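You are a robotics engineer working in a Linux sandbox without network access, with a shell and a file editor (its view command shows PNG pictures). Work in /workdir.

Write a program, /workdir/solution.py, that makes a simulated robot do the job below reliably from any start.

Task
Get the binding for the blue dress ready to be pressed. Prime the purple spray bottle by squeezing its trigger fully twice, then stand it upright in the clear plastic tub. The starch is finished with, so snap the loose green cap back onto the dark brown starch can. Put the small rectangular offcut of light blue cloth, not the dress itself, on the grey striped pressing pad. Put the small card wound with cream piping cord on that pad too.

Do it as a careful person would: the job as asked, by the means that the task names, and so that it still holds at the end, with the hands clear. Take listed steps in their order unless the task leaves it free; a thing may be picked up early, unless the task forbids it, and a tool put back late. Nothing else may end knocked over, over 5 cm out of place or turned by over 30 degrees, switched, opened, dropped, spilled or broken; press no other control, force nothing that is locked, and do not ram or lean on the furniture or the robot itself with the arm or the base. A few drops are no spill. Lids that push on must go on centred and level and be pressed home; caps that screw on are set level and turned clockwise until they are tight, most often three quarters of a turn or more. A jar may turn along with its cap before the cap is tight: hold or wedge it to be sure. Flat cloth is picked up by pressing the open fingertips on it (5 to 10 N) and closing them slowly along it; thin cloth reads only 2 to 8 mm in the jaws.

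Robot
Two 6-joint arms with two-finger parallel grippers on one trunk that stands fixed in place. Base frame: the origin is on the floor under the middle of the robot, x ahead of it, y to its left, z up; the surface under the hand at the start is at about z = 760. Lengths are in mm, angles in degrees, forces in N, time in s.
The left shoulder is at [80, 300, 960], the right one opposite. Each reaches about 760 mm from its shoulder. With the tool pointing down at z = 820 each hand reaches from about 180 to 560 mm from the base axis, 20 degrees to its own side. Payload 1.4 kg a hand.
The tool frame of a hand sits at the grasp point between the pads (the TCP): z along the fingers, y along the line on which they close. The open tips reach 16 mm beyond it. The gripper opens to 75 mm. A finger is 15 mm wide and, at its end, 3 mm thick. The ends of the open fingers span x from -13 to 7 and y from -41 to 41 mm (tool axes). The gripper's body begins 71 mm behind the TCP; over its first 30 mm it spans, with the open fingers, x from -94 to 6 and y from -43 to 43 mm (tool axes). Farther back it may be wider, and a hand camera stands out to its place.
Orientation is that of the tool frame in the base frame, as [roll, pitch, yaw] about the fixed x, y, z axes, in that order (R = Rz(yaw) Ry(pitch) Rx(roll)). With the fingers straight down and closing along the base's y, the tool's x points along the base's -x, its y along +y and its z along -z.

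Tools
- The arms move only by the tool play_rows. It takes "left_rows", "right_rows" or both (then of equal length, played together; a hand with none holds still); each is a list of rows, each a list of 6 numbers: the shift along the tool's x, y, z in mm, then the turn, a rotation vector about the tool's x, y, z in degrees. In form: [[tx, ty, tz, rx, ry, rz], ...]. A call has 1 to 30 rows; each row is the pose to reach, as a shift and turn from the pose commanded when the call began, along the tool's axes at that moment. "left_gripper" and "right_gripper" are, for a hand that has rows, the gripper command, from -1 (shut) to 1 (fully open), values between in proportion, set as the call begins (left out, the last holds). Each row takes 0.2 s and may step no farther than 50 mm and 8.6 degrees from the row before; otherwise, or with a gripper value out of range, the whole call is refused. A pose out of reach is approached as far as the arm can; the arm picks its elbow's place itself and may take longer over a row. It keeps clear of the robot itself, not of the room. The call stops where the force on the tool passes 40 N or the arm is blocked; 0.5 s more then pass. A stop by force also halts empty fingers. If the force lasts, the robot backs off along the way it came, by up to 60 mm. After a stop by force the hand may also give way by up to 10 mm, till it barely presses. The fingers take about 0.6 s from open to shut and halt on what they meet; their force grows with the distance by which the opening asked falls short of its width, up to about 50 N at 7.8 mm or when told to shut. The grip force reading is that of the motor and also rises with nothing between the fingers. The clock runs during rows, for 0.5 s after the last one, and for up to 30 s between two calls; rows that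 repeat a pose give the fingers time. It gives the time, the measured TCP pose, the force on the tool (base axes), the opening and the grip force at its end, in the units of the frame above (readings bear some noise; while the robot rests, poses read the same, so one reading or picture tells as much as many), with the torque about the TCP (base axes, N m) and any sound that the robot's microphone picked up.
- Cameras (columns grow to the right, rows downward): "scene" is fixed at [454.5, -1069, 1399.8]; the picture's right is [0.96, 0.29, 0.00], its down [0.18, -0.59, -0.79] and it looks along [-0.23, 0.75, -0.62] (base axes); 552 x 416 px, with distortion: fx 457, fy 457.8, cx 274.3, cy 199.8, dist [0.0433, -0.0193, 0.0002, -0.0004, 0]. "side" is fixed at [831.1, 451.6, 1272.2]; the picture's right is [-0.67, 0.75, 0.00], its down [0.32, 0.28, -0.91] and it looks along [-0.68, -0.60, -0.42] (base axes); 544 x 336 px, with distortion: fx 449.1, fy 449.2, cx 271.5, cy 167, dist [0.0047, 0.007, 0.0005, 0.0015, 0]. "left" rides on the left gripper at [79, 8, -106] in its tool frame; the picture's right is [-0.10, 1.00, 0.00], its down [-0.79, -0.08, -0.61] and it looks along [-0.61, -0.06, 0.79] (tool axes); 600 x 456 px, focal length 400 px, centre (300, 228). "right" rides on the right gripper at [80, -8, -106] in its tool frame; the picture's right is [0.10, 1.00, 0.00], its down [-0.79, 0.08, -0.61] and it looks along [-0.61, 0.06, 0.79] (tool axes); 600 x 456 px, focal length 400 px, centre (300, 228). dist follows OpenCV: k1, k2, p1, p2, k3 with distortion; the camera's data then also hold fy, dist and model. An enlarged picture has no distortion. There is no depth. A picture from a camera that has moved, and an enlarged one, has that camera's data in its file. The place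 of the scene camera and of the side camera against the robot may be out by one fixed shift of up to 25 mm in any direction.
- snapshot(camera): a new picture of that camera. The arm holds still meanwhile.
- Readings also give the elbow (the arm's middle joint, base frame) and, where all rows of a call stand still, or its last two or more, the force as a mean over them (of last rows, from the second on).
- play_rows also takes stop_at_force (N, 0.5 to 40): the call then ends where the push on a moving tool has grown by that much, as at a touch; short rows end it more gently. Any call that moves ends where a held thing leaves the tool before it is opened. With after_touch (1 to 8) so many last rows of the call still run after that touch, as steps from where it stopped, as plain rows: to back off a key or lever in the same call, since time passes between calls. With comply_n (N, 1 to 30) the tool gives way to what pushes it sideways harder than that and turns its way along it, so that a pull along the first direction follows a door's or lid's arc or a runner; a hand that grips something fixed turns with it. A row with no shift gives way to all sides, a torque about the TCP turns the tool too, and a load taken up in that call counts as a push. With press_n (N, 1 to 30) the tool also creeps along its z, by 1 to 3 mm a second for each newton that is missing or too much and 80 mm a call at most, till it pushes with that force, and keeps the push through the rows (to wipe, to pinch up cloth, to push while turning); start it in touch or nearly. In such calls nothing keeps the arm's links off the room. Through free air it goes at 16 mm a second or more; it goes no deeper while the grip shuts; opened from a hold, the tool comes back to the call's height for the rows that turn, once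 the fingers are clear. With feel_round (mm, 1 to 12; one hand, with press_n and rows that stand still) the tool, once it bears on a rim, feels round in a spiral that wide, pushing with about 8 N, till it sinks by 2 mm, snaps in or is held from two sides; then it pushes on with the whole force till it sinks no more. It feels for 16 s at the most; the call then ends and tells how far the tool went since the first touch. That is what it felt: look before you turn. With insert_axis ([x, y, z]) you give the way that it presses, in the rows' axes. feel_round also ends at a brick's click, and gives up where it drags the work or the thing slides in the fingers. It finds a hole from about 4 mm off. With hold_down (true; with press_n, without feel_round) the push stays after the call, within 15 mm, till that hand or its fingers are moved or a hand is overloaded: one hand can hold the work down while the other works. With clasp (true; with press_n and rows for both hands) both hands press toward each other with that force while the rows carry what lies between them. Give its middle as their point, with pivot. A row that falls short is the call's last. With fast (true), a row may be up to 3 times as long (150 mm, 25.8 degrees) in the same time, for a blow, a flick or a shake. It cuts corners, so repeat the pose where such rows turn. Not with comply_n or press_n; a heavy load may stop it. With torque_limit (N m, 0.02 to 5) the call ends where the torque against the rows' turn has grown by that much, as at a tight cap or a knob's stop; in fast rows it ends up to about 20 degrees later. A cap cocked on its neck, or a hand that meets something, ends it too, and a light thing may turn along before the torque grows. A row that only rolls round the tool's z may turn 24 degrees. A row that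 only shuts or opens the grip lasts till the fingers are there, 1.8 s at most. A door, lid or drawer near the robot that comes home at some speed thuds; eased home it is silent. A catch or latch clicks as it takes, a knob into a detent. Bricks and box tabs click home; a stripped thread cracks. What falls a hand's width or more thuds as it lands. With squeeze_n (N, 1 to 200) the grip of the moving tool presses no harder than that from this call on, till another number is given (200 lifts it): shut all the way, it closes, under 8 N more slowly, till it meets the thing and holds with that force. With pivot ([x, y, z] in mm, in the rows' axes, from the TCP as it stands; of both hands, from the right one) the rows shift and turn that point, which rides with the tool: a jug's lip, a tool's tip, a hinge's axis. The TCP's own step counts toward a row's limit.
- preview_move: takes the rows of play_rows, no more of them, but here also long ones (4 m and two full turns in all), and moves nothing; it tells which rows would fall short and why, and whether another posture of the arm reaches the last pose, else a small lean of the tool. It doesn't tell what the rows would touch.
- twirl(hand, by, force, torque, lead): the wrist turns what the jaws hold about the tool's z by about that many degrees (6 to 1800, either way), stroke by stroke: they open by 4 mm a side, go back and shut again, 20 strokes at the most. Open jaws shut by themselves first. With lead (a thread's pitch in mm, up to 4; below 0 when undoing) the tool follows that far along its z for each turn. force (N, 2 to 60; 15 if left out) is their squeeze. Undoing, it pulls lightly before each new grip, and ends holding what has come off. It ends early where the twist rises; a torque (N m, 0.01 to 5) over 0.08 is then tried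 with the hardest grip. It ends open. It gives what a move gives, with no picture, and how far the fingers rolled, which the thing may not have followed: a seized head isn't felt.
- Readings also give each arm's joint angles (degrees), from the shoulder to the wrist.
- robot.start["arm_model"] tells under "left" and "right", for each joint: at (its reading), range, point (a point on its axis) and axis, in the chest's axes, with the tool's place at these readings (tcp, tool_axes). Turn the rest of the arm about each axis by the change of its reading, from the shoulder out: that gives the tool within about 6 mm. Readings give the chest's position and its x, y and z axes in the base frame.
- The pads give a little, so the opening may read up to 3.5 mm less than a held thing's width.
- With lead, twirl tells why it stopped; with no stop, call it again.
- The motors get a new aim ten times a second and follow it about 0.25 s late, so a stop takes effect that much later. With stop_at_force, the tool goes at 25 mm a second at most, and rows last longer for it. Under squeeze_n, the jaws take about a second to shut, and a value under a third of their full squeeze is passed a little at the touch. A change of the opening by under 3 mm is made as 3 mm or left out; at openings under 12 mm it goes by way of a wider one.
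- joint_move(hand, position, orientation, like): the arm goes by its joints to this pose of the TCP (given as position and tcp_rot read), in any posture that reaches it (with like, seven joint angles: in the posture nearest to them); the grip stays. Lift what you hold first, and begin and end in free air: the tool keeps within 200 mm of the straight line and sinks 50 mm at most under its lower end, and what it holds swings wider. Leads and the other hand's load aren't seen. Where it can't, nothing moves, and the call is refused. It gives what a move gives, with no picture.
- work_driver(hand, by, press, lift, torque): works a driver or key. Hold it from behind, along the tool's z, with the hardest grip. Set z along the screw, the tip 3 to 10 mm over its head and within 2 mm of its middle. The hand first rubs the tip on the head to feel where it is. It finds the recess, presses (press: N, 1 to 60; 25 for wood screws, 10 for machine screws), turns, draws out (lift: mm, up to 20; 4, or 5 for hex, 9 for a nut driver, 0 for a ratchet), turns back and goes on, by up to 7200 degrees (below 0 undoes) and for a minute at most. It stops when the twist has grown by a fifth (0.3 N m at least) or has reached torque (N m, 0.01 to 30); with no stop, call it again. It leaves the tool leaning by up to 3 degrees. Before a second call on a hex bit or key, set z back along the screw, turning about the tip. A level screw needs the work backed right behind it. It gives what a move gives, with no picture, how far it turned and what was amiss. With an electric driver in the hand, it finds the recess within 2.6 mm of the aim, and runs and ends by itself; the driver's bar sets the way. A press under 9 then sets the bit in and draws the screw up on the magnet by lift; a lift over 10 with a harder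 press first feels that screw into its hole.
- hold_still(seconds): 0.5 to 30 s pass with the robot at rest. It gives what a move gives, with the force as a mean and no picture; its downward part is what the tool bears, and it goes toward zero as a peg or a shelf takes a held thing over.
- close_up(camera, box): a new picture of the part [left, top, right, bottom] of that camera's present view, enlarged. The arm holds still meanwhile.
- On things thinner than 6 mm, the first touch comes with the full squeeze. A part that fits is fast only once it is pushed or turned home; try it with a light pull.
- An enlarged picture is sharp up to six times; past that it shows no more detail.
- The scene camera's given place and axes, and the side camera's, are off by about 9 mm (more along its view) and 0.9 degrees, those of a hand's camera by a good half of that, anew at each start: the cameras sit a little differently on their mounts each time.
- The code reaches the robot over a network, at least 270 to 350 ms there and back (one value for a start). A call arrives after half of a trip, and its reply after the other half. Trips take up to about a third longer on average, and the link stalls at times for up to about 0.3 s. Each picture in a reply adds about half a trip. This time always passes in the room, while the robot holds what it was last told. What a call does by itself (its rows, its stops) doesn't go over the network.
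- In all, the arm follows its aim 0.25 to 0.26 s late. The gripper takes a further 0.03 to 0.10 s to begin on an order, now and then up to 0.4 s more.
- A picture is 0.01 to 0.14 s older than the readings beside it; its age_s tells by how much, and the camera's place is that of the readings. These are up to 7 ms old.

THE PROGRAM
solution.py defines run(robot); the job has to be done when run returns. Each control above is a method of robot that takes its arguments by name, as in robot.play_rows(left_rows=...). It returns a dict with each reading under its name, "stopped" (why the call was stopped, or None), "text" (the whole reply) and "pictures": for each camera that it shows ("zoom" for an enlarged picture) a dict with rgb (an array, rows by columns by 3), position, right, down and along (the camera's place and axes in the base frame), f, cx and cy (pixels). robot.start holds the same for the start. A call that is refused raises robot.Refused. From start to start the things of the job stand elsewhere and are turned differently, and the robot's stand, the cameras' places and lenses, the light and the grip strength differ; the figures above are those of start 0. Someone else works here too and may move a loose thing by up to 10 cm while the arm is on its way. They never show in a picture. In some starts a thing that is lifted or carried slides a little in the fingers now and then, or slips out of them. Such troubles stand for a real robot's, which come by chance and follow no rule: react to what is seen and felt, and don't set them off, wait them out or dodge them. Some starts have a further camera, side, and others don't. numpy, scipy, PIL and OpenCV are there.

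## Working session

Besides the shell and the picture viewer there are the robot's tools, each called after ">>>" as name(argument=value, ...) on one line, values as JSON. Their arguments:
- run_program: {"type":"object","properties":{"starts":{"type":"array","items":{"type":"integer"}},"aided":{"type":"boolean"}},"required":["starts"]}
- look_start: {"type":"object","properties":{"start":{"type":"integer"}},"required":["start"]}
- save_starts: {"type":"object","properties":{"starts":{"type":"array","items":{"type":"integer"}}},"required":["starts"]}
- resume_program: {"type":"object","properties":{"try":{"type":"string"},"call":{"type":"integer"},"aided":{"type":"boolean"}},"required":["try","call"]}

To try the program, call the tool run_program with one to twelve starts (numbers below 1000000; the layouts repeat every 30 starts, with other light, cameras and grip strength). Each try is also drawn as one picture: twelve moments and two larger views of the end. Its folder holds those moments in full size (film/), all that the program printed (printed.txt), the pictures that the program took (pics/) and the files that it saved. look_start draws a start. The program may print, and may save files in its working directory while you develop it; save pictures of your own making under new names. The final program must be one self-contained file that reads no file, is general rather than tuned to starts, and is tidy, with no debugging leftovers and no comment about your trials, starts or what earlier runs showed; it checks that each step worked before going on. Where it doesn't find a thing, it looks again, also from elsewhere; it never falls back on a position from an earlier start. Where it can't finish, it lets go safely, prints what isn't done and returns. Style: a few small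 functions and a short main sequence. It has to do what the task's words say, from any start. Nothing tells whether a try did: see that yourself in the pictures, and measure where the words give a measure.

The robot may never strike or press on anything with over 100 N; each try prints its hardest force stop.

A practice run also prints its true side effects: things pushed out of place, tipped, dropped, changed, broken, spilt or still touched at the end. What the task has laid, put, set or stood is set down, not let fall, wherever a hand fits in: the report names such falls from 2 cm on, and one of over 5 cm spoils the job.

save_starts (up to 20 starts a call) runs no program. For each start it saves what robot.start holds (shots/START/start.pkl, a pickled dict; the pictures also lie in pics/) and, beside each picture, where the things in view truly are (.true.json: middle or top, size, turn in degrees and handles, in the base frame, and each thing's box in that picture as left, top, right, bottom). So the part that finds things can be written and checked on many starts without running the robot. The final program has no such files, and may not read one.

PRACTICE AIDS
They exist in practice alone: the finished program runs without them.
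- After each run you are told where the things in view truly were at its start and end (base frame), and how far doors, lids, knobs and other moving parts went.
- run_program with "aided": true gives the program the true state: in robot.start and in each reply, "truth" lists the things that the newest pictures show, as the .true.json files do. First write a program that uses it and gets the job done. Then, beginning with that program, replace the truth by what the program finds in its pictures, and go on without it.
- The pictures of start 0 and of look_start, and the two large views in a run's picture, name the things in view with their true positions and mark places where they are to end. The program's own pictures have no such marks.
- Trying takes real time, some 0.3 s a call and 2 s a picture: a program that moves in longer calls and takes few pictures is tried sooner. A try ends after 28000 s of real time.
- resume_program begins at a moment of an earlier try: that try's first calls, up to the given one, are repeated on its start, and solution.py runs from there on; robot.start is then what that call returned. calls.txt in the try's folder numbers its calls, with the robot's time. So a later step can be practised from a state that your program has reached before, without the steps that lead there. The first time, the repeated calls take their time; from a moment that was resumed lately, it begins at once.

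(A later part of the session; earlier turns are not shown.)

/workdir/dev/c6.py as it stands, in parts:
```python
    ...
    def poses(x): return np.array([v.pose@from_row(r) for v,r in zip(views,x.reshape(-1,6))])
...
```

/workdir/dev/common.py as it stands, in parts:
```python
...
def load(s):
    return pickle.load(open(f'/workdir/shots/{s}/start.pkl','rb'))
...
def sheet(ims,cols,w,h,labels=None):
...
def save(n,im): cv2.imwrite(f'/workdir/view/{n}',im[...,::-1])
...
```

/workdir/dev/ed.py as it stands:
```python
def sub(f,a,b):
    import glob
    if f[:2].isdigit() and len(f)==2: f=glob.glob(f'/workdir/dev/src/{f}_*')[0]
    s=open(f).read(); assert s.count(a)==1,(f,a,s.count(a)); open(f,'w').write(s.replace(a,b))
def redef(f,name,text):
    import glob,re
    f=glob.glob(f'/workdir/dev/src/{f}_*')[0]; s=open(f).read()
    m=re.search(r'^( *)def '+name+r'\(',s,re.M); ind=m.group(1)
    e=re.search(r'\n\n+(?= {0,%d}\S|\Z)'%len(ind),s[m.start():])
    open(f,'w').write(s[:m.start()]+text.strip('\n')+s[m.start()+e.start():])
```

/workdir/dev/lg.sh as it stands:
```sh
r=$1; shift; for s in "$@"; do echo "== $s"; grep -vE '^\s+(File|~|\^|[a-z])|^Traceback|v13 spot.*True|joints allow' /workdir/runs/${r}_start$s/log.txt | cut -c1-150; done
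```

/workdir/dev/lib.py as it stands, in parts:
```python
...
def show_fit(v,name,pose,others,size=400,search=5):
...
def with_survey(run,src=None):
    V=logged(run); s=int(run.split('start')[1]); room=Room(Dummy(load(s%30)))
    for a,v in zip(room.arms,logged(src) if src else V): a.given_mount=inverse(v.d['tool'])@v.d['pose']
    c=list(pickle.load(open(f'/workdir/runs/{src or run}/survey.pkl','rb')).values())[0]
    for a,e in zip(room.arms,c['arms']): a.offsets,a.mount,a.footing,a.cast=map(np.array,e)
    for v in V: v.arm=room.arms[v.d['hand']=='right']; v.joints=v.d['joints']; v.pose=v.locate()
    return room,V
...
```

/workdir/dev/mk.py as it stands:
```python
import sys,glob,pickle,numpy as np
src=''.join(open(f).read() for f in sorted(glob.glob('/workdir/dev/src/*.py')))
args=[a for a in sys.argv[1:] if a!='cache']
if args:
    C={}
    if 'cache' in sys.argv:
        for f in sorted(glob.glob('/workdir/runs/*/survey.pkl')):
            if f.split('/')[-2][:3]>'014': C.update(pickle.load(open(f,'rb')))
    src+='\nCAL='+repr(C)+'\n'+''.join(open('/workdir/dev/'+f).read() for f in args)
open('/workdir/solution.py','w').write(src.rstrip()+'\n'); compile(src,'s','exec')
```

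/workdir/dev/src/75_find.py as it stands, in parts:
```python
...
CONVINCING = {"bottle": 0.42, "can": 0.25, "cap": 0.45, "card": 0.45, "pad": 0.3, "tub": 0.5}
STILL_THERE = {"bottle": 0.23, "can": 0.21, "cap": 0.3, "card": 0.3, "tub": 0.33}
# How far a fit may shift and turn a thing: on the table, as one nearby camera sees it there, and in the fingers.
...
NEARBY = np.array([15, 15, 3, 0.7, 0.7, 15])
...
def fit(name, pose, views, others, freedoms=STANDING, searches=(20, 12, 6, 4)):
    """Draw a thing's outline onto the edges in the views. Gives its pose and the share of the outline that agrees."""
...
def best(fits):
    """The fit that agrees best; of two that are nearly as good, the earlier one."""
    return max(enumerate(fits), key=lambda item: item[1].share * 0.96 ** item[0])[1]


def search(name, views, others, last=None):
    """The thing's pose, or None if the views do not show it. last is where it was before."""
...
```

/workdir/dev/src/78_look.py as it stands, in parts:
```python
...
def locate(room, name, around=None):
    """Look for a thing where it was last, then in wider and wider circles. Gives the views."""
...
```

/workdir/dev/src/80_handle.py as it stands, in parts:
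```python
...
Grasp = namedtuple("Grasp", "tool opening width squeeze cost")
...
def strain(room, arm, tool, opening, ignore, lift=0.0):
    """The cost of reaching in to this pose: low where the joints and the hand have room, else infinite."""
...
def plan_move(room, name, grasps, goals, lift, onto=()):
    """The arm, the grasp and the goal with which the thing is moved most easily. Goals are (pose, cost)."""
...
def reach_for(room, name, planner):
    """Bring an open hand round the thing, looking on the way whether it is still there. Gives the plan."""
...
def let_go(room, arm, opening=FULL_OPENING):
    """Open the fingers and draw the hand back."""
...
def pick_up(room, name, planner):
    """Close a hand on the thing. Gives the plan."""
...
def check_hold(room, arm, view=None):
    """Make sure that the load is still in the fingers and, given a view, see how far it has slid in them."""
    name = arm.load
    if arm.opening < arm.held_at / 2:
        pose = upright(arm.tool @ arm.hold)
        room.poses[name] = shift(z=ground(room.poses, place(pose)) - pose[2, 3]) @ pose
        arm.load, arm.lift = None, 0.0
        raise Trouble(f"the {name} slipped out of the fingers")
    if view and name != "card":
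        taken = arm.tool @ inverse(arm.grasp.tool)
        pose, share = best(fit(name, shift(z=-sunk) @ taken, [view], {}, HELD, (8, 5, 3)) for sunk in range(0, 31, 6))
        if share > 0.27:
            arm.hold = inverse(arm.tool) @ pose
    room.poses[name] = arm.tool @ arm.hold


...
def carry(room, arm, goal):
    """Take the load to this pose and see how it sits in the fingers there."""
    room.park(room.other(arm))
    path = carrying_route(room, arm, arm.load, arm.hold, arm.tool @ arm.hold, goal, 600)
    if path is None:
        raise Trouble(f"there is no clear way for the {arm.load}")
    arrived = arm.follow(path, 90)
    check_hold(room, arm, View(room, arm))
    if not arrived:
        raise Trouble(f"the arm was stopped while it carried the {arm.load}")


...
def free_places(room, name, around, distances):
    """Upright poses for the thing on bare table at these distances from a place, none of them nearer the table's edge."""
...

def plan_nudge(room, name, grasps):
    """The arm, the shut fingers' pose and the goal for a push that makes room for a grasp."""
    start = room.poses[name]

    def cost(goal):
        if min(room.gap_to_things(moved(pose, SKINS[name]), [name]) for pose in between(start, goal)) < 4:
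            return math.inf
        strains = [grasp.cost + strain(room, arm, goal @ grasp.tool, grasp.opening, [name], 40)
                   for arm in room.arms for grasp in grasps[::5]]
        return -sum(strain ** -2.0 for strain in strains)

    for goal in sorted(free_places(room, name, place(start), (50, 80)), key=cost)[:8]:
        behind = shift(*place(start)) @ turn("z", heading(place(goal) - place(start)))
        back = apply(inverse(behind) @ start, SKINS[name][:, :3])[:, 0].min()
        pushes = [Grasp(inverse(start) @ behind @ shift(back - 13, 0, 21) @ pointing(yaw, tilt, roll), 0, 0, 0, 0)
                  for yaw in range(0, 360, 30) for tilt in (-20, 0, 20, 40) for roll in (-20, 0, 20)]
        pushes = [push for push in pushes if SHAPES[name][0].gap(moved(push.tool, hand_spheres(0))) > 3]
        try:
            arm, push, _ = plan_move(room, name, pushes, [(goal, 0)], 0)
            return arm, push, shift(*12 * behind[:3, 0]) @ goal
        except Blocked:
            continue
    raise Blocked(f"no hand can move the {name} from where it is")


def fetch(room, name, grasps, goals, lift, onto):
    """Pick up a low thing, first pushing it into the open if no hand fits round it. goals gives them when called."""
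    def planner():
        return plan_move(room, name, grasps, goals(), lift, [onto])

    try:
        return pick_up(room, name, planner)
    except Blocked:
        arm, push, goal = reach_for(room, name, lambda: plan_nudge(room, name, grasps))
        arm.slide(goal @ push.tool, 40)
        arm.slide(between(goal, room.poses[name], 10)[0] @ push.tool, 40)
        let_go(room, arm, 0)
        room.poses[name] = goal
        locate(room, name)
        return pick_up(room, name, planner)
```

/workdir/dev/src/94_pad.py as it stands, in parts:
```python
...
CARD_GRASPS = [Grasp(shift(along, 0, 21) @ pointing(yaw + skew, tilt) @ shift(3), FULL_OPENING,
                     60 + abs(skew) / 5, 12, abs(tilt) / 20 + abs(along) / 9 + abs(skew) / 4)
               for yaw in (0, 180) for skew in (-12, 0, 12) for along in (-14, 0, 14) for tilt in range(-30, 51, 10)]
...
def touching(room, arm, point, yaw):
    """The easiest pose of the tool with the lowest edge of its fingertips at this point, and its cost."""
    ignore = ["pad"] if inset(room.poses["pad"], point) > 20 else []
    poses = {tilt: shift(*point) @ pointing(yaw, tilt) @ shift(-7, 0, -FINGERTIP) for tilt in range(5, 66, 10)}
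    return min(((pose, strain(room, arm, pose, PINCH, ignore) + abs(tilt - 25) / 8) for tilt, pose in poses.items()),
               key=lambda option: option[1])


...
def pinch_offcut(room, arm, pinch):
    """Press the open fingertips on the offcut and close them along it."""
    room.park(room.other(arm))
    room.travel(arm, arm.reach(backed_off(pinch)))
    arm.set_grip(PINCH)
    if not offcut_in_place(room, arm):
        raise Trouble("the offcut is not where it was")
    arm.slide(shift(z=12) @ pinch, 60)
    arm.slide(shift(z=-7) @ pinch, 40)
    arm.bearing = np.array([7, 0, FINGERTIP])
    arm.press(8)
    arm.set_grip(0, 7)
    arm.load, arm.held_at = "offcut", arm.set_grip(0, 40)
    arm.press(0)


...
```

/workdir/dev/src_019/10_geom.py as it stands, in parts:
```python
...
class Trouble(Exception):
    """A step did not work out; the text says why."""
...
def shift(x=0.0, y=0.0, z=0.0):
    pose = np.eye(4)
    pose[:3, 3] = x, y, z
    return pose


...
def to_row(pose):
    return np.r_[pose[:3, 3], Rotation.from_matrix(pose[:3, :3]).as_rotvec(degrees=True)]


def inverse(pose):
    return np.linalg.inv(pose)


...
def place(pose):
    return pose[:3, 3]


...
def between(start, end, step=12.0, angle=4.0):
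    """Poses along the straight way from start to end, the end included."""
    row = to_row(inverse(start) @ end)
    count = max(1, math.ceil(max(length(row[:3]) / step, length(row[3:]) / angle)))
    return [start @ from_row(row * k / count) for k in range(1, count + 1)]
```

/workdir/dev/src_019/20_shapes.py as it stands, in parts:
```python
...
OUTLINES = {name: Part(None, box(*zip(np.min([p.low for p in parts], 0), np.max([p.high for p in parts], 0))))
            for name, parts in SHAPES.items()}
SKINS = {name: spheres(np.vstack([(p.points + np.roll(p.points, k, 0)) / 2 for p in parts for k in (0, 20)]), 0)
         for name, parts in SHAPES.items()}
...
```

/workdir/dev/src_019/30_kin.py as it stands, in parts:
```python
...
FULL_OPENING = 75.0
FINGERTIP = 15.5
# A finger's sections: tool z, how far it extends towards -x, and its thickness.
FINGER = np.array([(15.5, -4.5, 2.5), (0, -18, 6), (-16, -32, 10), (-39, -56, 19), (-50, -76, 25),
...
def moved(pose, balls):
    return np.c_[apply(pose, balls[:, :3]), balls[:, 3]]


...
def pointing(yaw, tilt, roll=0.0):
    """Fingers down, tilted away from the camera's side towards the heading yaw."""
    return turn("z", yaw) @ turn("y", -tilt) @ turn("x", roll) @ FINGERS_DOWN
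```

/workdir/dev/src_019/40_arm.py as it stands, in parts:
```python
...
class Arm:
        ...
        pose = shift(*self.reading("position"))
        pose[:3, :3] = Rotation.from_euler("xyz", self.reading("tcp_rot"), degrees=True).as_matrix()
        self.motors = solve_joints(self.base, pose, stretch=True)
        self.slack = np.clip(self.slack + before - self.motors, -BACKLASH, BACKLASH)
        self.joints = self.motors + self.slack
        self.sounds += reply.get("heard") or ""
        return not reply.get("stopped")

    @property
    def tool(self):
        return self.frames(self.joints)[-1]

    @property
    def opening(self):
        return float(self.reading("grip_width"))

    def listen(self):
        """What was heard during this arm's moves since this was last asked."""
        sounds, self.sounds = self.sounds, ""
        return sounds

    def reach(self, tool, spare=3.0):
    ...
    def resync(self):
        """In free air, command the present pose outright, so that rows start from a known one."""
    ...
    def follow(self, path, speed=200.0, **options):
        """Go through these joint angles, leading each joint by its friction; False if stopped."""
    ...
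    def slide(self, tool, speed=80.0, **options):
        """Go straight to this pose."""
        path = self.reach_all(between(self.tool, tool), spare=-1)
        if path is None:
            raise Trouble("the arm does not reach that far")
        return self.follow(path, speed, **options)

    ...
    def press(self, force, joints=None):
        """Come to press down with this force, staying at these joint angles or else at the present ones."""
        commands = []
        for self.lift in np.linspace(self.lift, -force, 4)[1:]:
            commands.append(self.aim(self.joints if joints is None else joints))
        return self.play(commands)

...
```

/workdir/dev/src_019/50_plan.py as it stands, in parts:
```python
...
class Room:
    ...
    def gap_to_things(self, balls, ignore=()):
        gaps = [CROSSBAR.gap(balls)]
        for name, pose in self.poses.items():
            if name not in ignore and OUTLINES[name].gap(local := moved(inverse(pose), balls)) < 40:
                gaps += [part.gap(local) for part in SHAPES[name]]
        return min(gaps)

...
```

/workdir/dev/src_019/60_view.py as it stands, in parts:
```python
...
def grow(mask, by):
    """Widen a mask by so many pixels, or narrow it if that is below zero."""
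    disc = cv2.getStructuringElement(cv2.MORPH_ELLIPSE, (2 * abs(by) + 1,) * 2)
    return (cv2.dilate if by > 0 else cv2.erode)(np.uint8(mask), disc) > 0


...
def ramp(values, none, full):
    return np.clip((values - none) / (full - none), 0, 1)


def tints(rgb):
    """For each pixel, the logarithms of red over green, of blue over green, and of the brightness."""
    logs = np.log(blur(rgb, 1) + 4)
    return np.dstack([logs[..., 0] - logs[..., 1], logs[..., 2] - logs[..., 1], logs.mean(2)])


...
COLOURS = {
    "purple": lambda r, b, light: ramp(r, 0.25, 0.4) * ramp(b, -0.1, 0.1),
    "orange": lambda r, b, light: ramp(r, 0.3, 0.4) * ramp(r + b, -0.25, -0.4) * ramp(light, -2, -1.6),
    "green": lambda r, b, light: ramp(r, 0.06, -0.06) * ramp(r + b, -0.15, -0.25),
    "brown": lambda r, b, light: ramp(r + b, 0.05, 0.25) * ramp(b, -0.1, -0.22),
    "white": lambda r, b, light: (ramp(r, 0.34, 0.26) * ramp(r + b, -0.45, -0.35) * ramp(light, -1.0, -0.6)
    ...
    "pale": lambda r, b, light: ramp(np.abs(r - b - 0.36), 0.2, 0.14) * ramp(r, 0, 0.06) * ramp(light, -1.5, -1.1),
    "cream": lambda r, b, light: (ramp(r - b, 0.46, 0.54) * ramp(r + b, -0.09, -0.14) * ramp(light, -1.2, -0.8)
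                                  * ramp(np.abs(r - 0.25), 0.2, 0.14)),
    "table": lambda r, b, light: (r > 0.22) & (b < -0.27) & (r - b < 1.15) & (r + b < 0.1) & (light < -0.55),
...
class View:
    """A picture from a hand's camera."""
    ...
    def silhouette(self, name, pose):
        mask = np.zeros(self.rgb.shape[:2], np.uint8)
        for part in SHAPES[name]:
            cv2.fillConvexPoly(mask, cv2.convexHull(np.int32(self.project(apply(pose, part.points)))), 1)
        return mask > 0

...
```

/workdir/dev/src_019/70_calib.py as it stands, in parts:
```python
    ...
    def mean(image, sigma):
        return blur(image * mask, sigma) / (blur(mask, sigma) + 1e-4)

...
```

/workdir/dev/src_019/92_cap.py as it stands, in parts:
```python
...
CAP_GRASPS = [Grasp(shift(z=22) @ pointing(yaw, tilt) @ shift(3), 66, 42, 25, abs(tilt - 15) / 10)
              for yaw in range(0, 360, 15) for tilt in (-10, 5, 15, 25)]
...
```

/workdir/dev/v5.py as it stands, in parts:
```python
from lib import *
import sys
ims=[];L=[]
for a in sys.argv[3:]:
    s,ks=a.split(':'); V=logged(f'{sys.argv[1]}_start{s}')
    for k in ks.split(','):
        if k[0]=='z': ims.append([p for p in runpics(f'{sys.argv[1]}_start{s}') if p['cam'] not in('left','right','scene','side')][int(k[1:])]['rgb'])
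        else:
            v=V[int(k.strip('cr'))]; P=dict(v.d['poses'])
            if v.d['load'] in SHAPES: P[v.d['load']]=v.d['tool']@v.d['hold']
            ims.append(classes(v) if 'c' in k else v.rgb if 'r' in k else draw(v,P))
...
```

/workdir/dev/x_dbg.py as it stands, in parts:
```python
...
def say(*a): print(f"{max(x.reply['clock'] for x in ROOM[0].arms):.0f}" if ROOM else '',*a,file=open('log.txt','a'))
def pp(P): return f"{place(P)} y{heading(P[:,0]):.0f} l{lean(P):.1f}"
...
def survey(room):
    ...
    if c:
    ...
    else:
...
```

View /workdir/view/s.png

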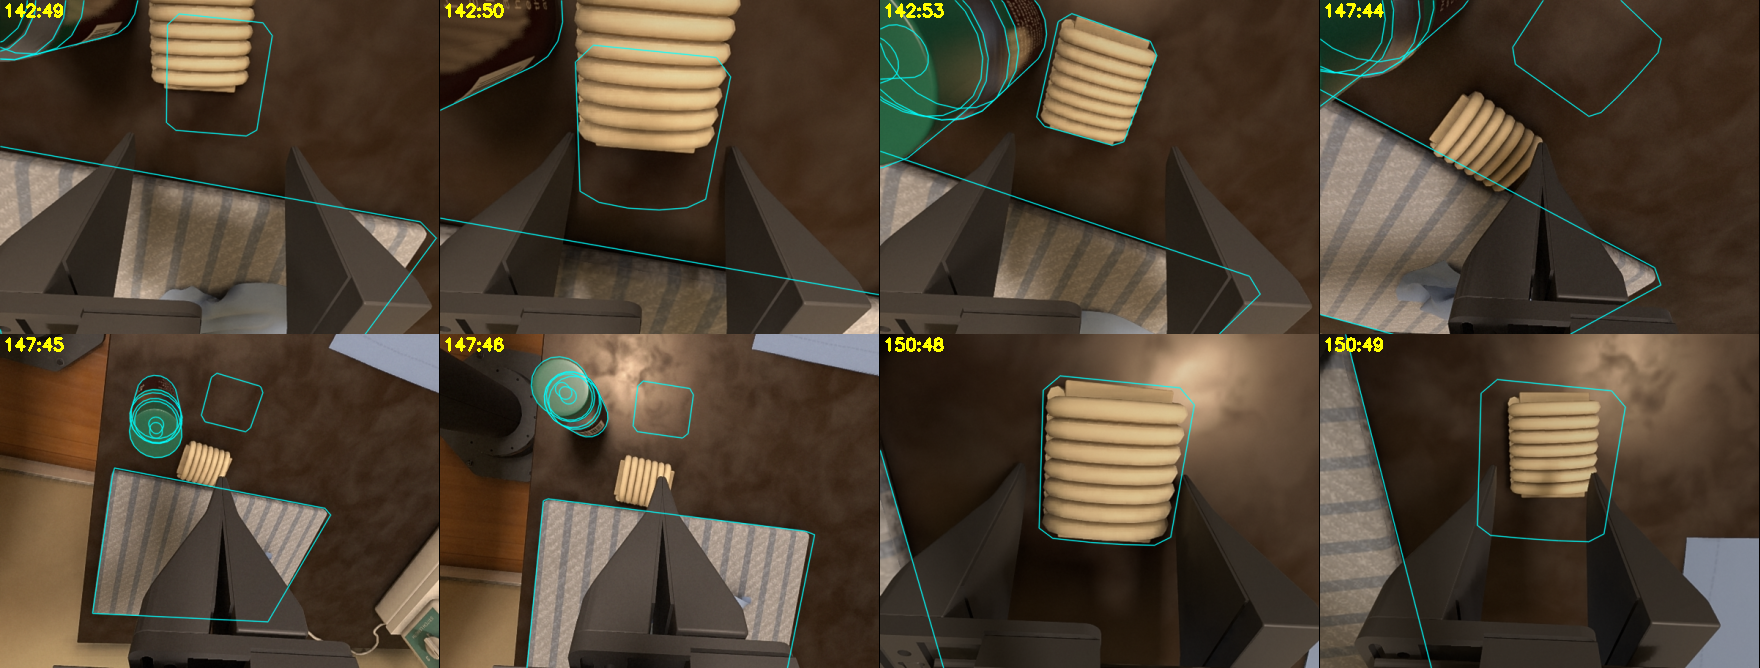

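```bash
cd /workdir/dev && bash lg.sh 021 146 | grep -vE 'stops so far' | sed -n '1,22p;/## lay_off/,/end/p'; python v5.py 021 440 146:17,18,52,55; cat x_t.py mc.py fake.py
```

```text
== 146
73 plan bottle left tilt 30 [-39.  45. -36. -36.  14.  22.] [455.2 -12.9 760. ] y165 l0.0
99 v14 glance left bottle True [461.6 -45.8 761.5] y115 l0.1 0.4
105 v15 glance left bottle True [461.5 -46.8 760.3] y114 l0.0 0.38
112   grip 23.8 40.4
117 v16 hold bottle 23.8 [ 89.4   1.  155.6] [450.5  -4.5 769.1] y166 l1.9 0.63
123 v17 hold bottle 23.8 [ 89.4   1.1 155.6] [455.3 -11.9 768.7] y165 l0.1 0.62
126 v17 hold bottle 24.0 [ 89.4   1.1 155.6] [467.1 -17.5 764.5] y165 l2.0 
131 v18 glance left bottle False [449.7 -10.1 763.5] y165 l0.2 0.75
145 v20 spot bottle 2 True 0.67 [451.9 -13.5 764.2] y166 l0.0
159 v21 glance left bottle True [453.4 -11.6 763.9] y165 l0.4 0.8
164 v22 glance left bottle True [454.3 -12.7 764. ] y165 l0.3 0.71
171    heard: click
171   grip 52.8 29.5
172 v23 glance left bottle True [454.4 -13.3 764. ] y170 l0.5 0.7
178    heard: click
178   grip 52.6 29.5
179 v24 glance left bottle True [454.6 -11.7 764.2] y173 l0.4 0.68
200 v26 spot bottle 2 True 0.69 [452.3 -12.  764.2] y173 l0.0
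200 ## prime_bottle True
222 v28 spot tub 2 True 0.75 [413.7 186.  760. ] y1 l0.0
222 plan bottle left tilt 40 [-44.  29.  -8. -55. -22. -32.] [413.7 186.  764. ] y-179 l0.0
414 ## lay_offcut True
414 plan card right tilt 10 [ 22.  36.  13. -50.  -7. -74.] [ 415.5 -279.6  781. ] y90 l0.0
420 v51 glance right card True [ 415.  -173.1  757.1] y90 l0.1 0.69
425 v52 glance right card False [ 414.3 -174.1  759.2] y90 l0.0 0.24
439 v54 spot card 2 True 0.62 [ 416.1 -174.7  760. ] y90 l0.0
439 plan card right tilt 0 [ 25.  40.   7. -45.   2. -70.] [ 415.5 -279.6  781. ] y90 l0.0
444 v55 glance right card True [ 415.3 -174.2  757.5] y90 l0.1 0.65
450 v56 glance right card True [ 415.4 -173.3  759. ] y88 l0.1 0.45
456   grip 60.0 12.0
459 v57 hold card 60.0 [-2.4  0.  21.8] [ 415.7 -278.3  796.2] y90 l0.2 0.45
461 v58 hold card 60.0 [-2.4  0.  21.8] [ 416.5 -278.2  795.5] y90 l0.2 0.45
464 v58 hold card 60.0 [-2.4  0.  21.8] [ 415.7 -278.4  779.2] y90 l0.3 
480 v60 spot card 2 True 0.64 [ 416.8 -279.2  779.1] y91 l0.0
480 v60 spot pad 2 True 0.8 [ 488.6 -354.8  760. ] y0 l0.0
480 ## lay_card True
486 end; cpu 49
def trial(room):
    global PINCH,EDGE,TRAIL
    k=sorted(CAL).index(round(float(room.robot.start['pictures']['scene']['position'][0]),1))
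    PINCH,EDGE,TRAIL=VAR[k%len(VAR)]; print('variant',k%len(VAR))
    lay_offcut(room); locate(room,'offcut'); View(room,room.arms[1])
VAR=[(32,20,[(275,10,150),(135,10,45),(120,10,3)]),(26,14,[(275,10,160),(130,10,50),(125,10,3)]),(26,26,[(275,10,145),(130,10,40),(120,10,3)])]
import sys
sys.argv,args=sys.argv[:1],sys.argv[1:]
exec(open('/workdir/dev/fake.py').read().split("if __name__")[0])
rng=np.random.default_rng(int(args[1]))
for n in eval(args[0]):
  for rep in range(int(args[2])):
    room=setup(n); OUT.clear(); t=time.time(); P=room.poses
    P['bottle']=P['tub']@shift(z=4); P['cap']=P['can']@shift(z=106)
    if rep:
        room.offcut=room.offcut-room.offcut.mean(0)+apply(near_edge(P['pad']),(180,10,21))
        while True:
            c=shift(*apply(turn('z',rng.uniform(0,360)),(rng.uniform(30,100),0,0)))@P['card']@turn('z',rng.uniform(-20,20))
            if room.gap_to_things(moved(c,SKINS['card']),['card'])>2 and apply(inverse(room.desk),place(c))[0]>-30: break
        P['card']=c
    try:
        if not rep: lay_offcut(room)
        lay_card(room)
    except Trouble as e: OUT.append(f"!!{e} {place(P['card'])} {heading(P['card'][:,0]):.0f}")
    if not rep or len(OUT)!=2 or '!!' in OUT[-1]: print(n,rep,*OUT,f'{time.time()-t:.0f}s',flush=True)
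import glob,time,sys,traceback
exec(open('/workdir/dev/lib.py').read())
np.set_printoptions(precision=0)
class Fake:
    Refused=KeyError
    def __init__(s,n): s.start=load(n); s.r=dict(s.start); s.r['stopped']=None; s.n=0
    def pose(s,h):
        p=shift(*s.r[h+'_position']); p[:3,:3]=Rotation.from_euler('xyz',s.r[h+'_tcp_rot'],degrees=True).as_matrix(); return p
    def joint_move(s,hand,position,orientation,like): s.r=dict(s.r); s.r['clock']+=1; s.r[hand+'_position']=position; s.r[hand+'_tcp_rot']=orientation; return s.r
    def play_rows(s,**k):
        h='left' if 'left_rows' in k else 'right'; s.n+=len(k[h+'_rows']); p=s.pose(h)@from_row(k[h+'_rows'][-1])
        if h+'_gripper' in k: s.r[h+'_grip_width']=max((k[h+'_gripper']+1)*37.5,W[0] if k.get('squeeze_n')!=10 else 0)
        return s.joint_move(h,place(p),Rotation.from_matrix(p[:3,:3]).as_euler('xyz',degrees=True),0)
W=[0]; OUT=[]
def glance(room,arm,name,view=None): return room.poses[name]
def View(room,arm): return namedtuple('V','pose hide')(arm.tool@arm.mount,lambda *a:0)
def spot(room,name,views,near=None):

    return True
Arm.listen=lambda s:'click snap'
def check_hold(room,arm,look=True): room.poses[arm.load]=arm.tool@arm.hold
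_rf=reach_for
def reach_for(room,name,planner):
    p=_rf(room,name,planner); W[0]=p[1].width; a=p[0]; OUT.append(f"{name[:3]}{a.name[0].upper()}{180-lean(a.tool):.0f}/g{room.clearance(a,a.joints,None,(name,'table')):.0f}/f{freedom(a.joints):.0f}"); return p
_cr=carrying_route
def carrying_route(room,arm,*a):
    p=_cr(room,arm,*a)
    if p and a[-1]>100: OUT.append(f"h{max((arm.frames(q)[-1]@arm.hold)[2,3] for q in p)-760:.0f}")
    return p
STIFFNESS=STIFFNESS*1e4
def say(*a): pass
def zoom(*a): pass
def pp(*a): pass
def offcut_in_place(room,arm): W[0]=4; OUT.append(f"clo{arm.name[0].upper()}{180-lean(arm.tool):.0f}/f{freedom(arm.joints):.0f}"); return True
def setup(n):
    room=Room(Fake(n)); T=truth(n); room.poses=true_poses(T); room.floor=TABLE; room.desk=near_edge(room.poses['pad']); c=np.array(T['blue offcut']['corners'],float)
    room.offcut=MAP[np.array([[cv2.pointPolygonTest(np.float32(c[:,:2]),tuple(p[:2]),False)>0 for p in r] for r in MAP])]; return room
if __name__=='__main__':
  for n in eval(sys.argv[1]):
    room=setup(n); OUT.clear(); t=time.time()
    for step in sys.argv[2:]:
        try: globals()[step](room)
        except Trouble as e:
            OUT.append('!!'+str(e))
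            for a in room.arms: a.load=None
    print(n,*OUT,f'{time.time()-t:.0f}s',flush=True)
```

View /workdir/view/s.png

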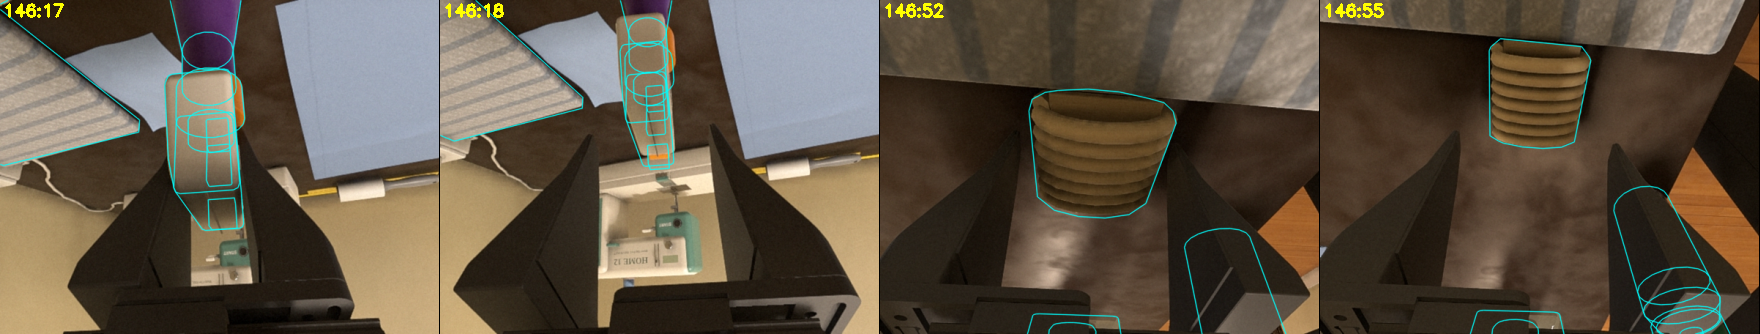

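```bash
cd /workdir/dev && cat > u2.py <<'E'
from lib import *
import os,re
out=[]
for d in sorted(glob.glob('/workdir/runs/0[12][1579]_start*')):
    run=d.split('/')[-1]
    if run[:3] not in('015','017','019','021'): continue
    ks=[int(m) for m in re.findall(r'v(\d+) glance \w+ card',open(d+'/log.txt').read())]
    if not ks: continue
    D=pickle.load(open(d+'/views.pkl','rb')); s=[]
    for k in ks:
        x=D[k]; v=View.__new__(View); v.rgb=cv2.imdecode(x['png'],1); v.pose=x['pose']; v.free=np.unpackbits(x['free']).reshape(456,600)>0
        v.focal=399.9; v.centre=np.array([299.5,227.5]); v.tints=tints(v.rgb); v.masks={}; v.arm=namedtuple('A','cast name')(x['cast'],x['hand'])
        P=x['poses']; o={a:b for a,b in P.items() if a!='card'}
        f=best(fit('card',P['card'],[v],o,NEARBY,se) for se in ((7,5,4),(18,12,7,4)))
        inside=grow(v.silhouette('card',f.pose),-6)&v.free; ring=grow(v.silhouette('card',f.pose),25)&~grow(v.silhouette('card',f.pose),5)&v.free
        t=(v.tints-v.arm.cast)
        s.append(f"{f.share:.2f} {np.median(t[inside],0)}"); out.append((run,k,x))
    print(run,*s)
pickle.dump(out,open('card_glances.pkl','wb'))
E
python u2.py 2>/dev/null
```

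```text
015_start61 0.66 [ 0.24 -0.43 -0.09] 0.49 [ 0.24 -0.44 -0.08] 0.46 [ 0.27 -0.47 -0.57] 0.46 [ 0.26 -0.47 -0.52] 0.45 [ 0.26 -0.47 -0.58] 0.42 [ 0.27 -0.47 -0.57]
015_start62 0.71 [ 0.24 -0.45 -0.22] 0.66 [ 0.32 -0.66 -1.15]
015_start63 0.81 [ 0.3  -0.56 -0.6 ] 0.68 [ 0.3  -0.58 -0.64]
015_start64 0.77 [ 0.3  -0.61 -0.55] 0.66 [ 0.31 -0.64 -0.72]
015_start65 0.64 [ 0.28 -0.49 -0.57] 0.57 [ 0.31 -0.59 -1.04]
015_start66 0.80 [ 0.24 -0.43 -0.13] 0.79 [ 0.24 -0.42 -0.08]
015_start67 0.70 [ 0.27 -0.49 -0.42] 0.51 [ 0.3  -0.53 -0.69]
015_start69 0.70 [ 0.27 -0.5  -0.47] 0.49 [ 0.28 -0.52 -0.53]
015_start70 0.74 [ 0.23 -0.41  0.08] 0.82 [ 0.24 -0.42 -0.08]
015_start72 0.73 [ 0.25 -0.45 -0.23] 0.52 [ 0.25 -0.45 -0.27]
015_start78 0.75 [ 0.26 -0.49 -0.47] 0.44 [ 0.26 -0.47 -0.39]
015_start87 0.67 [ 0.19 -0.39  0.07] 0.72 [ 0.21 -0.4  -0.03] 0.71 [ 0.29 -0.5  -0.7 ] 0.45 [ 0.3  -0.54 -0.85]
017_start101 0.73 [ 0.26 -0.48 -0.23] 0.70 [ 0.32 -0.67 -1.02]
017_start103 0.74 [ 0.26 -0.48 -0.26] 0.67 [ 0.32 -0.67 -0.85]
017_start104 0.71 [ 0.29 -0.54 -0.6 ] 0.59 [ 0.3  -0.59 -0.72]
017_start106 0.75 [ 0.25 -0.45 -0.35] 0.40 [ 0.27 -0.49 -0.52] 0.75 [ 0.25 -0.46 -0.41] 0.42 [ 0.27 -0.48 -0.46]
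017_start107 0.68 [ 0.26 -0.47 -0.41] 0.57 [ 0.26 -0.46 -0.37]
017_start109 0.77 [ 0.24 -0.42  0.01] 0.70 [ 0.24 -0.43 -0.05]
017_start110 0.71 [ 0.27 -0.49 -0.37] 0.67 [ 0.33 -0.68 -1.09]
017_start111 0.63 [ 0.31 -0.63 -0.83] 0.61 [ 0.31 -0.62 -0.7 ]
017_start112 0.76 [ 0.23 -0.41  0.03] 0.78 [ 0.24 -0.42 -0.21]
017_start90 0.71 [ 0.24 -0.42 -0.04] 0.11 [ 0.33 -0.41 -1.29] 0.80 [ 0.24 -0.42  0.09] 0.69 [ 0.24 -0.43 -0.07]
017_start98 0.77 [ 0.28 -0.51 -0.5 ] 0.56 [ 0.29 -0.53 -0.61]
019_start113 0.82 [ 0.26 -0.47 -0.26] 0.52 [ 0.25 -0.46 -0.37]
019_start114 0.74 [ 0.32 -0.61 -0.7 ] 0.64 [ 0.32 -0.64 -0.8 ]
019_start115 0.72 [ 0.26 -0.48 -0.27] 0.63 [ 0.32 -0.65 -0.97]
019_start116 0.74 [ 0.31 -0.62 -0.68] 0.42 [ 0.32 -0.67 -1.02]
019_start117 0.78 [ 0.16 -0.4   0.04] 0.75 [ 0.23 -0.41 -0.05] 0.69 [ 0.27 -0.47 -0.57] 0.46 [ 0.29 -0.52 -0.81]
019_start118 0.72 [ 0.31 -0.61 -0.67] 0.49 [ 0.32 -0.65 -0.87]
019_start119 0.78 [ 0.24 -0.43 -0.09] 0.60 [ 0.25 -0.44 -0.2 ]
019_start121 0.72 [ 0.28 -0.48 -0.46] 0.64 [ 0.27 -0.48 -0.47]
019_start122 0.69 [ 0.26 -0.49 -0.29] 0.63 [ 0.33 -0.72 -1.38]
019_start127 0.68 [ 0.28 -0.5  -0.45] 0.47 [ 0.3  -0.52 -0.7 ]
019_start135 0.62 [ 0.3  -0.56 -0.69] 0.57 [ 0.31 -0.63 -0.91]
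019_start138 0.78 [ 0.27 -0.51 -0.41] 0.45 [ 0.27 -0.49 -0.35]
021_start140 0.72 [ 0.24 -0.44 -0.27] 0.68 [ 0.31 -0.64 -1.13]
021_start141 0.77 [ 0.31 -0.6  -0.68] 0.58 [ 0.32 -0.64 -0.89]
021_start142 0.33 [ 0.25 -0.42 -0.33] 0.35 [ 0.25 -0.43 -0.3 ] 0.77 [ 0.22 -0.41 -0.12] 0.79 [ 0.24 -0.42 -0.17]
021_start143 0.81 [ 0.25 -0.46 -0.28] 0.57 [ 0.25 -0.46 -0.28]
021_start144 0.69 [ 0.32 -0.64 -0.83] 0.52 [ 0.33 -0.68 -1.02]
021_start145 0.74 [ 0.31 -0.62 -0.73] 0.45 [ 0.32 -0.65 -0.92]
021_start146 0.69 [ 0.31 -0.63 -0.73] 0.24 [ 0.33 -0.69 -1.16] 0.65 [ 0.32 -0.66 -0.89] 0.45 [ 0.32 -0.67 -1.02]
021_start147 0.00 [ 0.34 -0.4  -1.24]
021_start148 0.73 [ 0.32 -0.64 -0.79] 0.59 [ 0.32 -0.66 -0.9 ]
021_start149 0.82 [ 0.23 -0.41 -0.02] 0.67 [ 0.24 -0.42 -0.17]
021_start150 0.01 [ 0.31 -0.39 -1.07] 0.73 [ 0.23 -0.41  0.05] 0.73 [ 0.23 -0.41  0.  ] 0.76 [ 0.23 -0.42 -0.01] 0.55 [ 0.24 -0.43 -0.19]
021_start151 0.74 [ 0.27 -0.48 -0.46] 0.49 [ 0.28 -0.48 -0.55]
```

```bash
cd /workdir/dev && cat > u3.py <<'E'
from lib import *
G=pickle.load(open('card_glances.pkl','rb'))
def mk(x):
    v=View.__new__(View); v.rgb=cv2.imdecode(x['png'],1); v.pose=x['pose']; v.free=np.unpackbits(x['free']).reshape(456,600)>0
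    v.focal=399.9; v.centre=np.array([299.5,227.5]); v.tints=tints(v.rgb); v.masks={}; v.arm=namedtuple('A','cast name')(x['cast'],x['hand']); return v
old=COLOURS['cream']
new=lambda r, b, light: (ramp(r - b, 0.46, 0.54) * ramp(r + b, -0.09, -0.14) * ramp(light - 3*np.minimum(r+b+0.2,0), -1.2, -0.8)* ramp(np.abs(r - 0.25), 0.2, 0.14))
R=[];ims=[]
for run,k,x in G:
    P=x['poses']; o={a:b for a,b in P.items() if a!='card'}; r=[]
    for c in (old,new):
        COLOURS['cream']=c; v=mk(x); f=best(fit('card',P['card'],[v],o,NEARBY,se) for se in ((7,5,4),(18,12,7,4))); r.append(f.share)
    R.append(r); ims.append((f.share,run[-3:]+f':{k} {f.share:.2f}',show_fit(v,'card',f.pose,o,300,8)[0]))
R=np.array(R); print(R[np.argsort(R[:,0])][:40].T, R.mean(0))
ims=sorted(ims,key=lambda t:t[0])[3:15]; save('s.png',sheet([i[2] for i in ims],6,300,300,[i[1] for i in ims]))
E
python u3.py
```

```text
[[0.   0.01 0.11 0.24 0.33 0.35 0.4  0.42 0.42 0.42 0.44 0.45 0.45 0.45 0.45 0.45 0.46 0.46 0.46 0.47 0.49 0.49 0.49 0.49 0.51 0.52 0.52 0.52 0.55 0.56 0.57 0.57 0.57 0.57 0.58 0.59 0.59
  0.6  0.61 0.62]
 [0.   0.01 0.08 0.65 0.33 0.35 0.64 0.72 0.64 0.53 0.58 0.63 0.7  0.76 0.71 0.46 0.43 0.65 0.48 0.61 0.55 0.67 0.61 0.73 0.54 0.63 0.64 0.74 0.66 0.66 0.65 0.66 0.7  0.66 0.76 0.71 0.64
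  0.65 0.75 0.73]] [0.63 0.69]
```

View /workdir/view/s.png

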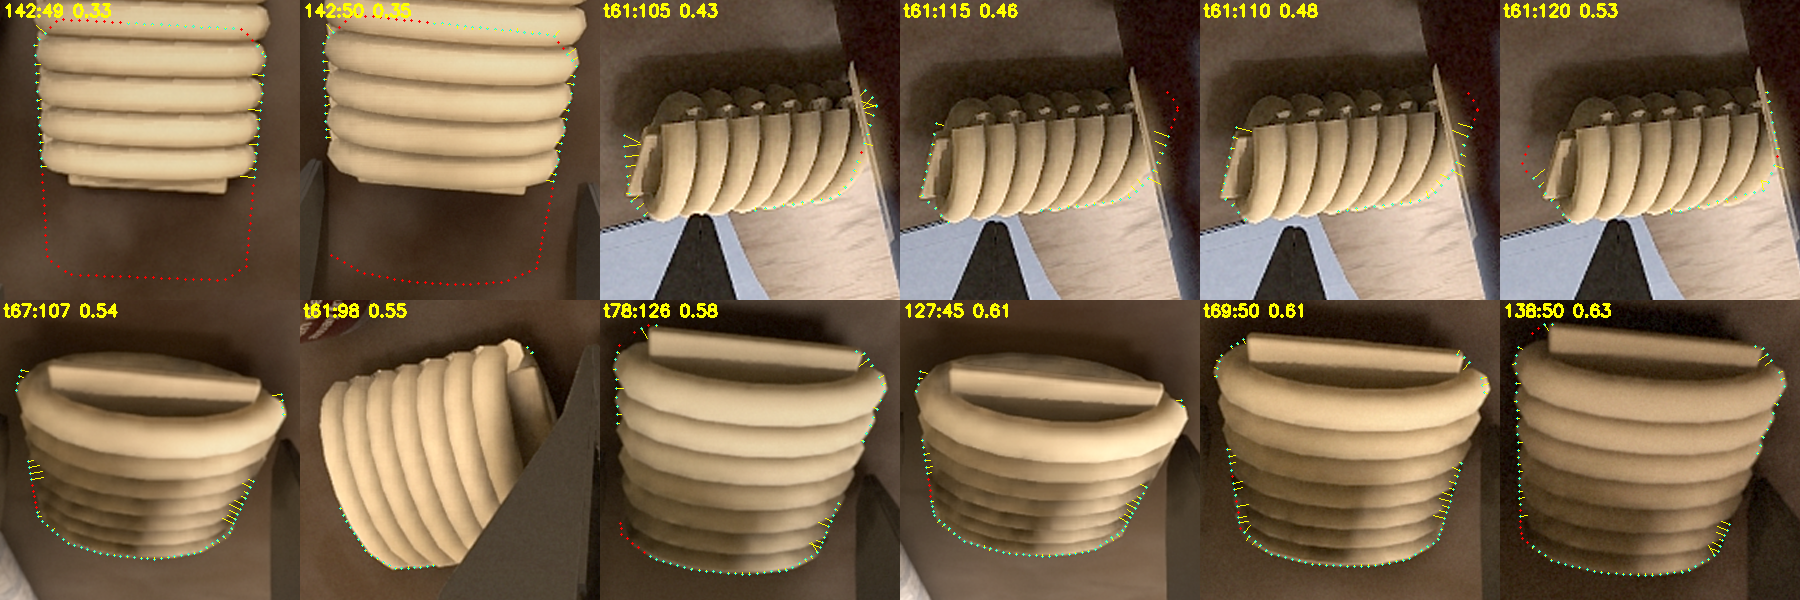

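```bash
cd /workdir/dev && cp -r src src_021 && cat ed.py && cat > u4.py <<'E'
from lib import *
old=COLOURS['cream']
new=lambda r, b, light: (ramp(r - b, 0.46, 0.54) * ramp(r + b, -0.09, -0.14) * ramp(light - 3*np.minimum(r+b+0.2,0), -1.2, -0.8)* ramp(np.abs(r - 0.25), 0.2, 0.14))
for d in sorted(glob.glob('/workdir/runs/019_start*')+glob.glob('/workdir/runs/021_start*')):
    run=d.split('/')[-1]; room,V=with_survey(run); c=list(pickle.load(open(d+'/survey.pkl','rb')).values())[0]
    P={k:np.array(p) for k,p in c['poses'].items()}; o={k:P[k] for k in('bottle','can','cap')}; s=[]
    for col in(old,new):
        COLOURS['cream']=col
        for v in V[:14]: v.masks={}
        p=search('card',V[:14],o); s.append((to_row(inverse(P['card'])@p)[[0,1,5]].round(1).tolist(),round(float(fit('card',p,V[:14],o).share),2)))
    print(run,*s,flush=True)
E
python u4.py
```

```text
def sub(f,a,b):
    import glob
    if f[:2].isdigit() and len(f)==2: f=glob.glob(f'/workdir/dev/src/{f}_*')[0]
    s=open(f).read(); assert s.count(a)==1,(f,a,s.count(a)); open(f,'w').write(s.replace(a,b))
def redef(f,name,text):
    import glob,re
    f=glob.glob(f'/workdir/dev/src/{f}_*')[0]; s=open(f).read()
    m=re.search(r'^( *)def '+name+r'\(',s,re.M); ind=m.group(1)
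    e=re.search(r'\n\n+(?= {0,%d}\S|\Z)'%len(ind),s[m.start():])
    open(f,'w').write(s[:m.start()]+text.strip('\n')+s[m.start()+e.start():])
019_start113 ([-0.0, -0.0, -0.0], 0.87) ([-0.0, 0.0, 0.0], 0.87)
019_start114 ([0.0, -0.0, 0.0], 0.84) ([-0.0, -0.0, 0.0], 0.84)
019_start115 ([0.0, 0.0, 0.0], 0.87) ([-0.0, -0.0, 0.0], 0.87)
019_start116 ([0.0, -0.0, 0.0], 0.86) ([0.0, 0.0, -0.0], 0.86)
019_start117 ([-0.0, -0.0, 0.0], 0.85) ([0.0, -0.0, -0.1], 0.86)
019_start118 ([0.0, -0.0, -0.0], 0.9) ([0.0, 0.0, 0.0], 0.91)
019_start119 ([0.0, -0.0, -0.0], 0.91) ([0.0, -0.0, -0.0], 0.91)
019_start121 ([-0.0, -0.0, 0.0], 0.88) ([-0.0, -0.0, -0.0], 0.88)
019_start122 ([-0.0, 0.0, -0.0], 0.85) ([-0.0, -0.0, 0.0], 0.85)
019_start127 ([-0.0, 0.0, -0.0], 0.82) ([0.0, -0.0, 0.0], 0.82)
019_start135 ([-0.0, -0.0, 0.0], 0.77) ([0.0, 0.0, -0.0], 0.79)
019_start138 ([0.0, 0.0, 0.0], 0.86) ([0.0, 0.0, 0.0], 0.87)
021_start140 ([0.0, -0.0, 0.0], 0.85) ([0.0, -0.0, 0.0], 0.85)
021_start141 ([0.0, -0.0, 0.0], 0.85) ([0.0, -0.0, 0.0], 0.85)
021_start142 ([-0.0, -0.0, -0.0], 0.81) ([0.0, 0.0, 0.0], 0.81)
021_start143 ([-0.0, -0.0, 0.0], 0.87) ([0.0, -0.0, 0.0], 0.87)
021_start144 ([0.0, 0.0, 0.0], 0.86) ([-0.0, 0.0, 0.0], 0.87)
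021_start145 ([0.0, -0.0, -0.0], 0.86) ([0.0, 0.0, -0.1], 0.87)
021_start146 ([0.0, 0.0, -0.0], 0.83) ([0.1, -0.0, 0.0], 0.83)
021_start147 ([0.0, 0.0, -0.0], 0.85) ([0.1, 0.0, -0.1], 0.87)
021_start148 ([0.0, 0.0, 0.0], 0.89) ([0.0, -0.0, -0.0], 0.89)
021_start149 ([-0.0, -0.0, -0.0], 0.9) ([0.0, -0.0, -0.0], 0.9)
021_start150 ([-0.0, -0.0, 0.0], 0.8) ([-0.0, 0.0, -0.1], 0.81)
021_start151 ([-0.0, 0.0, 0.0], 0.85) ([-0.0, 0.0, -0.0], 0.85)
```

```bash
cd /workdir/dev && cat > e1.py <<'E'
from ed import *
sub('60','''    "cream": lambda r, b, light: (ramp(r - b, 0.46, 0.54) * ramp(r + b, -0.09, -0.14) * ramp(light, -1.2, -0.8)
                                  * ramp(np.abs(r - 0.25), 0.2, 0.14)),''','''    "cream": lambda r, b, light: (ramp(r - b, 0.46, 0.54) * ramp(r + b, -0.09, -0.14) * ramp(np.abs(r - 0.25), 0.2, 0.14)
                                  * ramp(light - 3 * np.minimum(r + b + 0.2, 0), -1.2, -0.8)),''')
sub('75','"card": 0.3, "tub": 0.33','"card": 0.42, "tub": 0.33')
sub('40','''    def listen(self):''','''    @property
    def emptied(self):
        """Whether the load has left the fingers."""
        return self.opening < self.held_at / 2 or "left the tool" in (self.reply["stopped"] or "")

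    def listen(self):''')
sub('80','if arm.opening < arm.held_at / 2:','if arm.emptied:')
sub('80','''    arrived = arm.follow(path, 90)
    check_hold(room, arm, View(room, arm))
    if not arrived:
        raise Trouble(f"the arm was stopped while it carried the {arm.load}")
''','''    if not arm.follow(path, 90):
        check_hold(room, arm)
        raise Trouble(f"the arm was stopped while it carried the {arm.load}")
    arm.resync()
    check_hold(room, arm, View(room, arm))
''')
redef('80','plan_nudge','''
def plan_drag(room, name, grasps):
    """The arm, the pose of its fingertips on top of the thing, and a goal where there is room for a grasp."""
    start = room.poses[name]

    def gap(pose):
        return room.gap_to_things(moved(pose, SKINS[name]), [name])

    def cost(goal):
        if min(map(gap, between(start, goal))) < min(4, gap(start)):
            return math.inf
        strains = [grasp.cost + strain(room, arm, goal @ grasp.tool, grasp.opening, [name], 40)
                   for arm in room.arms for grasp in grasps[::5]]
        return 3 * (sum(strain ** -2.0 for strain in strains) + 1e-6) ** -0.5

    touches = [Grasp(shift(z=OUTLINES[name].high[2]) @ pointing(yaw, tilt) @ ON_TIPS, 10, 0, 0, abs(tilt - 15) / 20)
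               for yaw in range(0, 360, 30) for tilt in range(5, 56, 10)]
    goals = [(goal, cost(goal)) for goal in free_places(room, name, place(start), (40, 70, 100))]
    return plan_move(room, name, touches, goals, 0)


def drag_clear(room, name, grasps):
    """Draw a low thing into the open, with the fingertips pressed lightly on its top."""
    arm, touch, goal = reach_for(room, name, lambda: plan_drag(room, name, grasps))
    way = shift(*place(goal) - place(room.poses[name]))
    arm.slide(shift(z=-4) @ arm.tool, 20)
    arm.bearing = -place(ON_TIPS)
    arm.press(4)
    arm.slide(way @ arm.tool, 30)
    let_go(room, arm, touch.opening)
    room.poses[name] = goal
    locate(room, name)
''')
redef('80','fetch','''
def fetch(room, name, grasps, goals, lift, onto):
    """Pick up a low thing, first drawing it into the open if no hand fits round it. goals gives them when called."""
    def planner():
        return plan_move(room, name, grasps, goals(), lift, [onto])

    try:
        return pick_up(room, name, planner)
    except Blocked:
        drag_clear(room, name, grasps)
        return pick_up(room, name, planner)
''')
sub('30','FINGERTIP = 15.5\n','ON_TIPS = shift(-7, 0, -15.5)  # the tool, seen from the lowest edge of its fingertips\n')
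sub('94','@ shift(-7, 0, -FINGERTIP)','@ ON_TIPS')
sub('94','np.array([7, 0, FINGERTIP])','-place(ON_TIPS)')
E
python e1.py; grep -n FINGERTIP src/* *.py | head; cat > x_t.py <<'E'
def trial(room):
    for name,g in (('card',CARD_GRASPS),('card',CARD_GRASPS),('cap',CAP_GRASPS)):
        say('before',pp(room.poses[name]))
        try: drag_clear(room,name,g)
        except Trouble as e: say('T',e)
E
python mk.py cache x_dbg.py x_t.py
```

```text
e1.py:68:sub('30','FINGERTIP = 15.5\n','ON_TIPS = shift(-7, 0, -15.5)  # the tool, seen from the lowest edge of its fingertips\n')
e1.py:69:sub('94','@ shift(-7, 0, -FINGERTIP)','@ ON_TIPS')
e1.py:70:sub('94','np.array([7, 0, FINGERTIP])','-place(ON_TIPS)')
```

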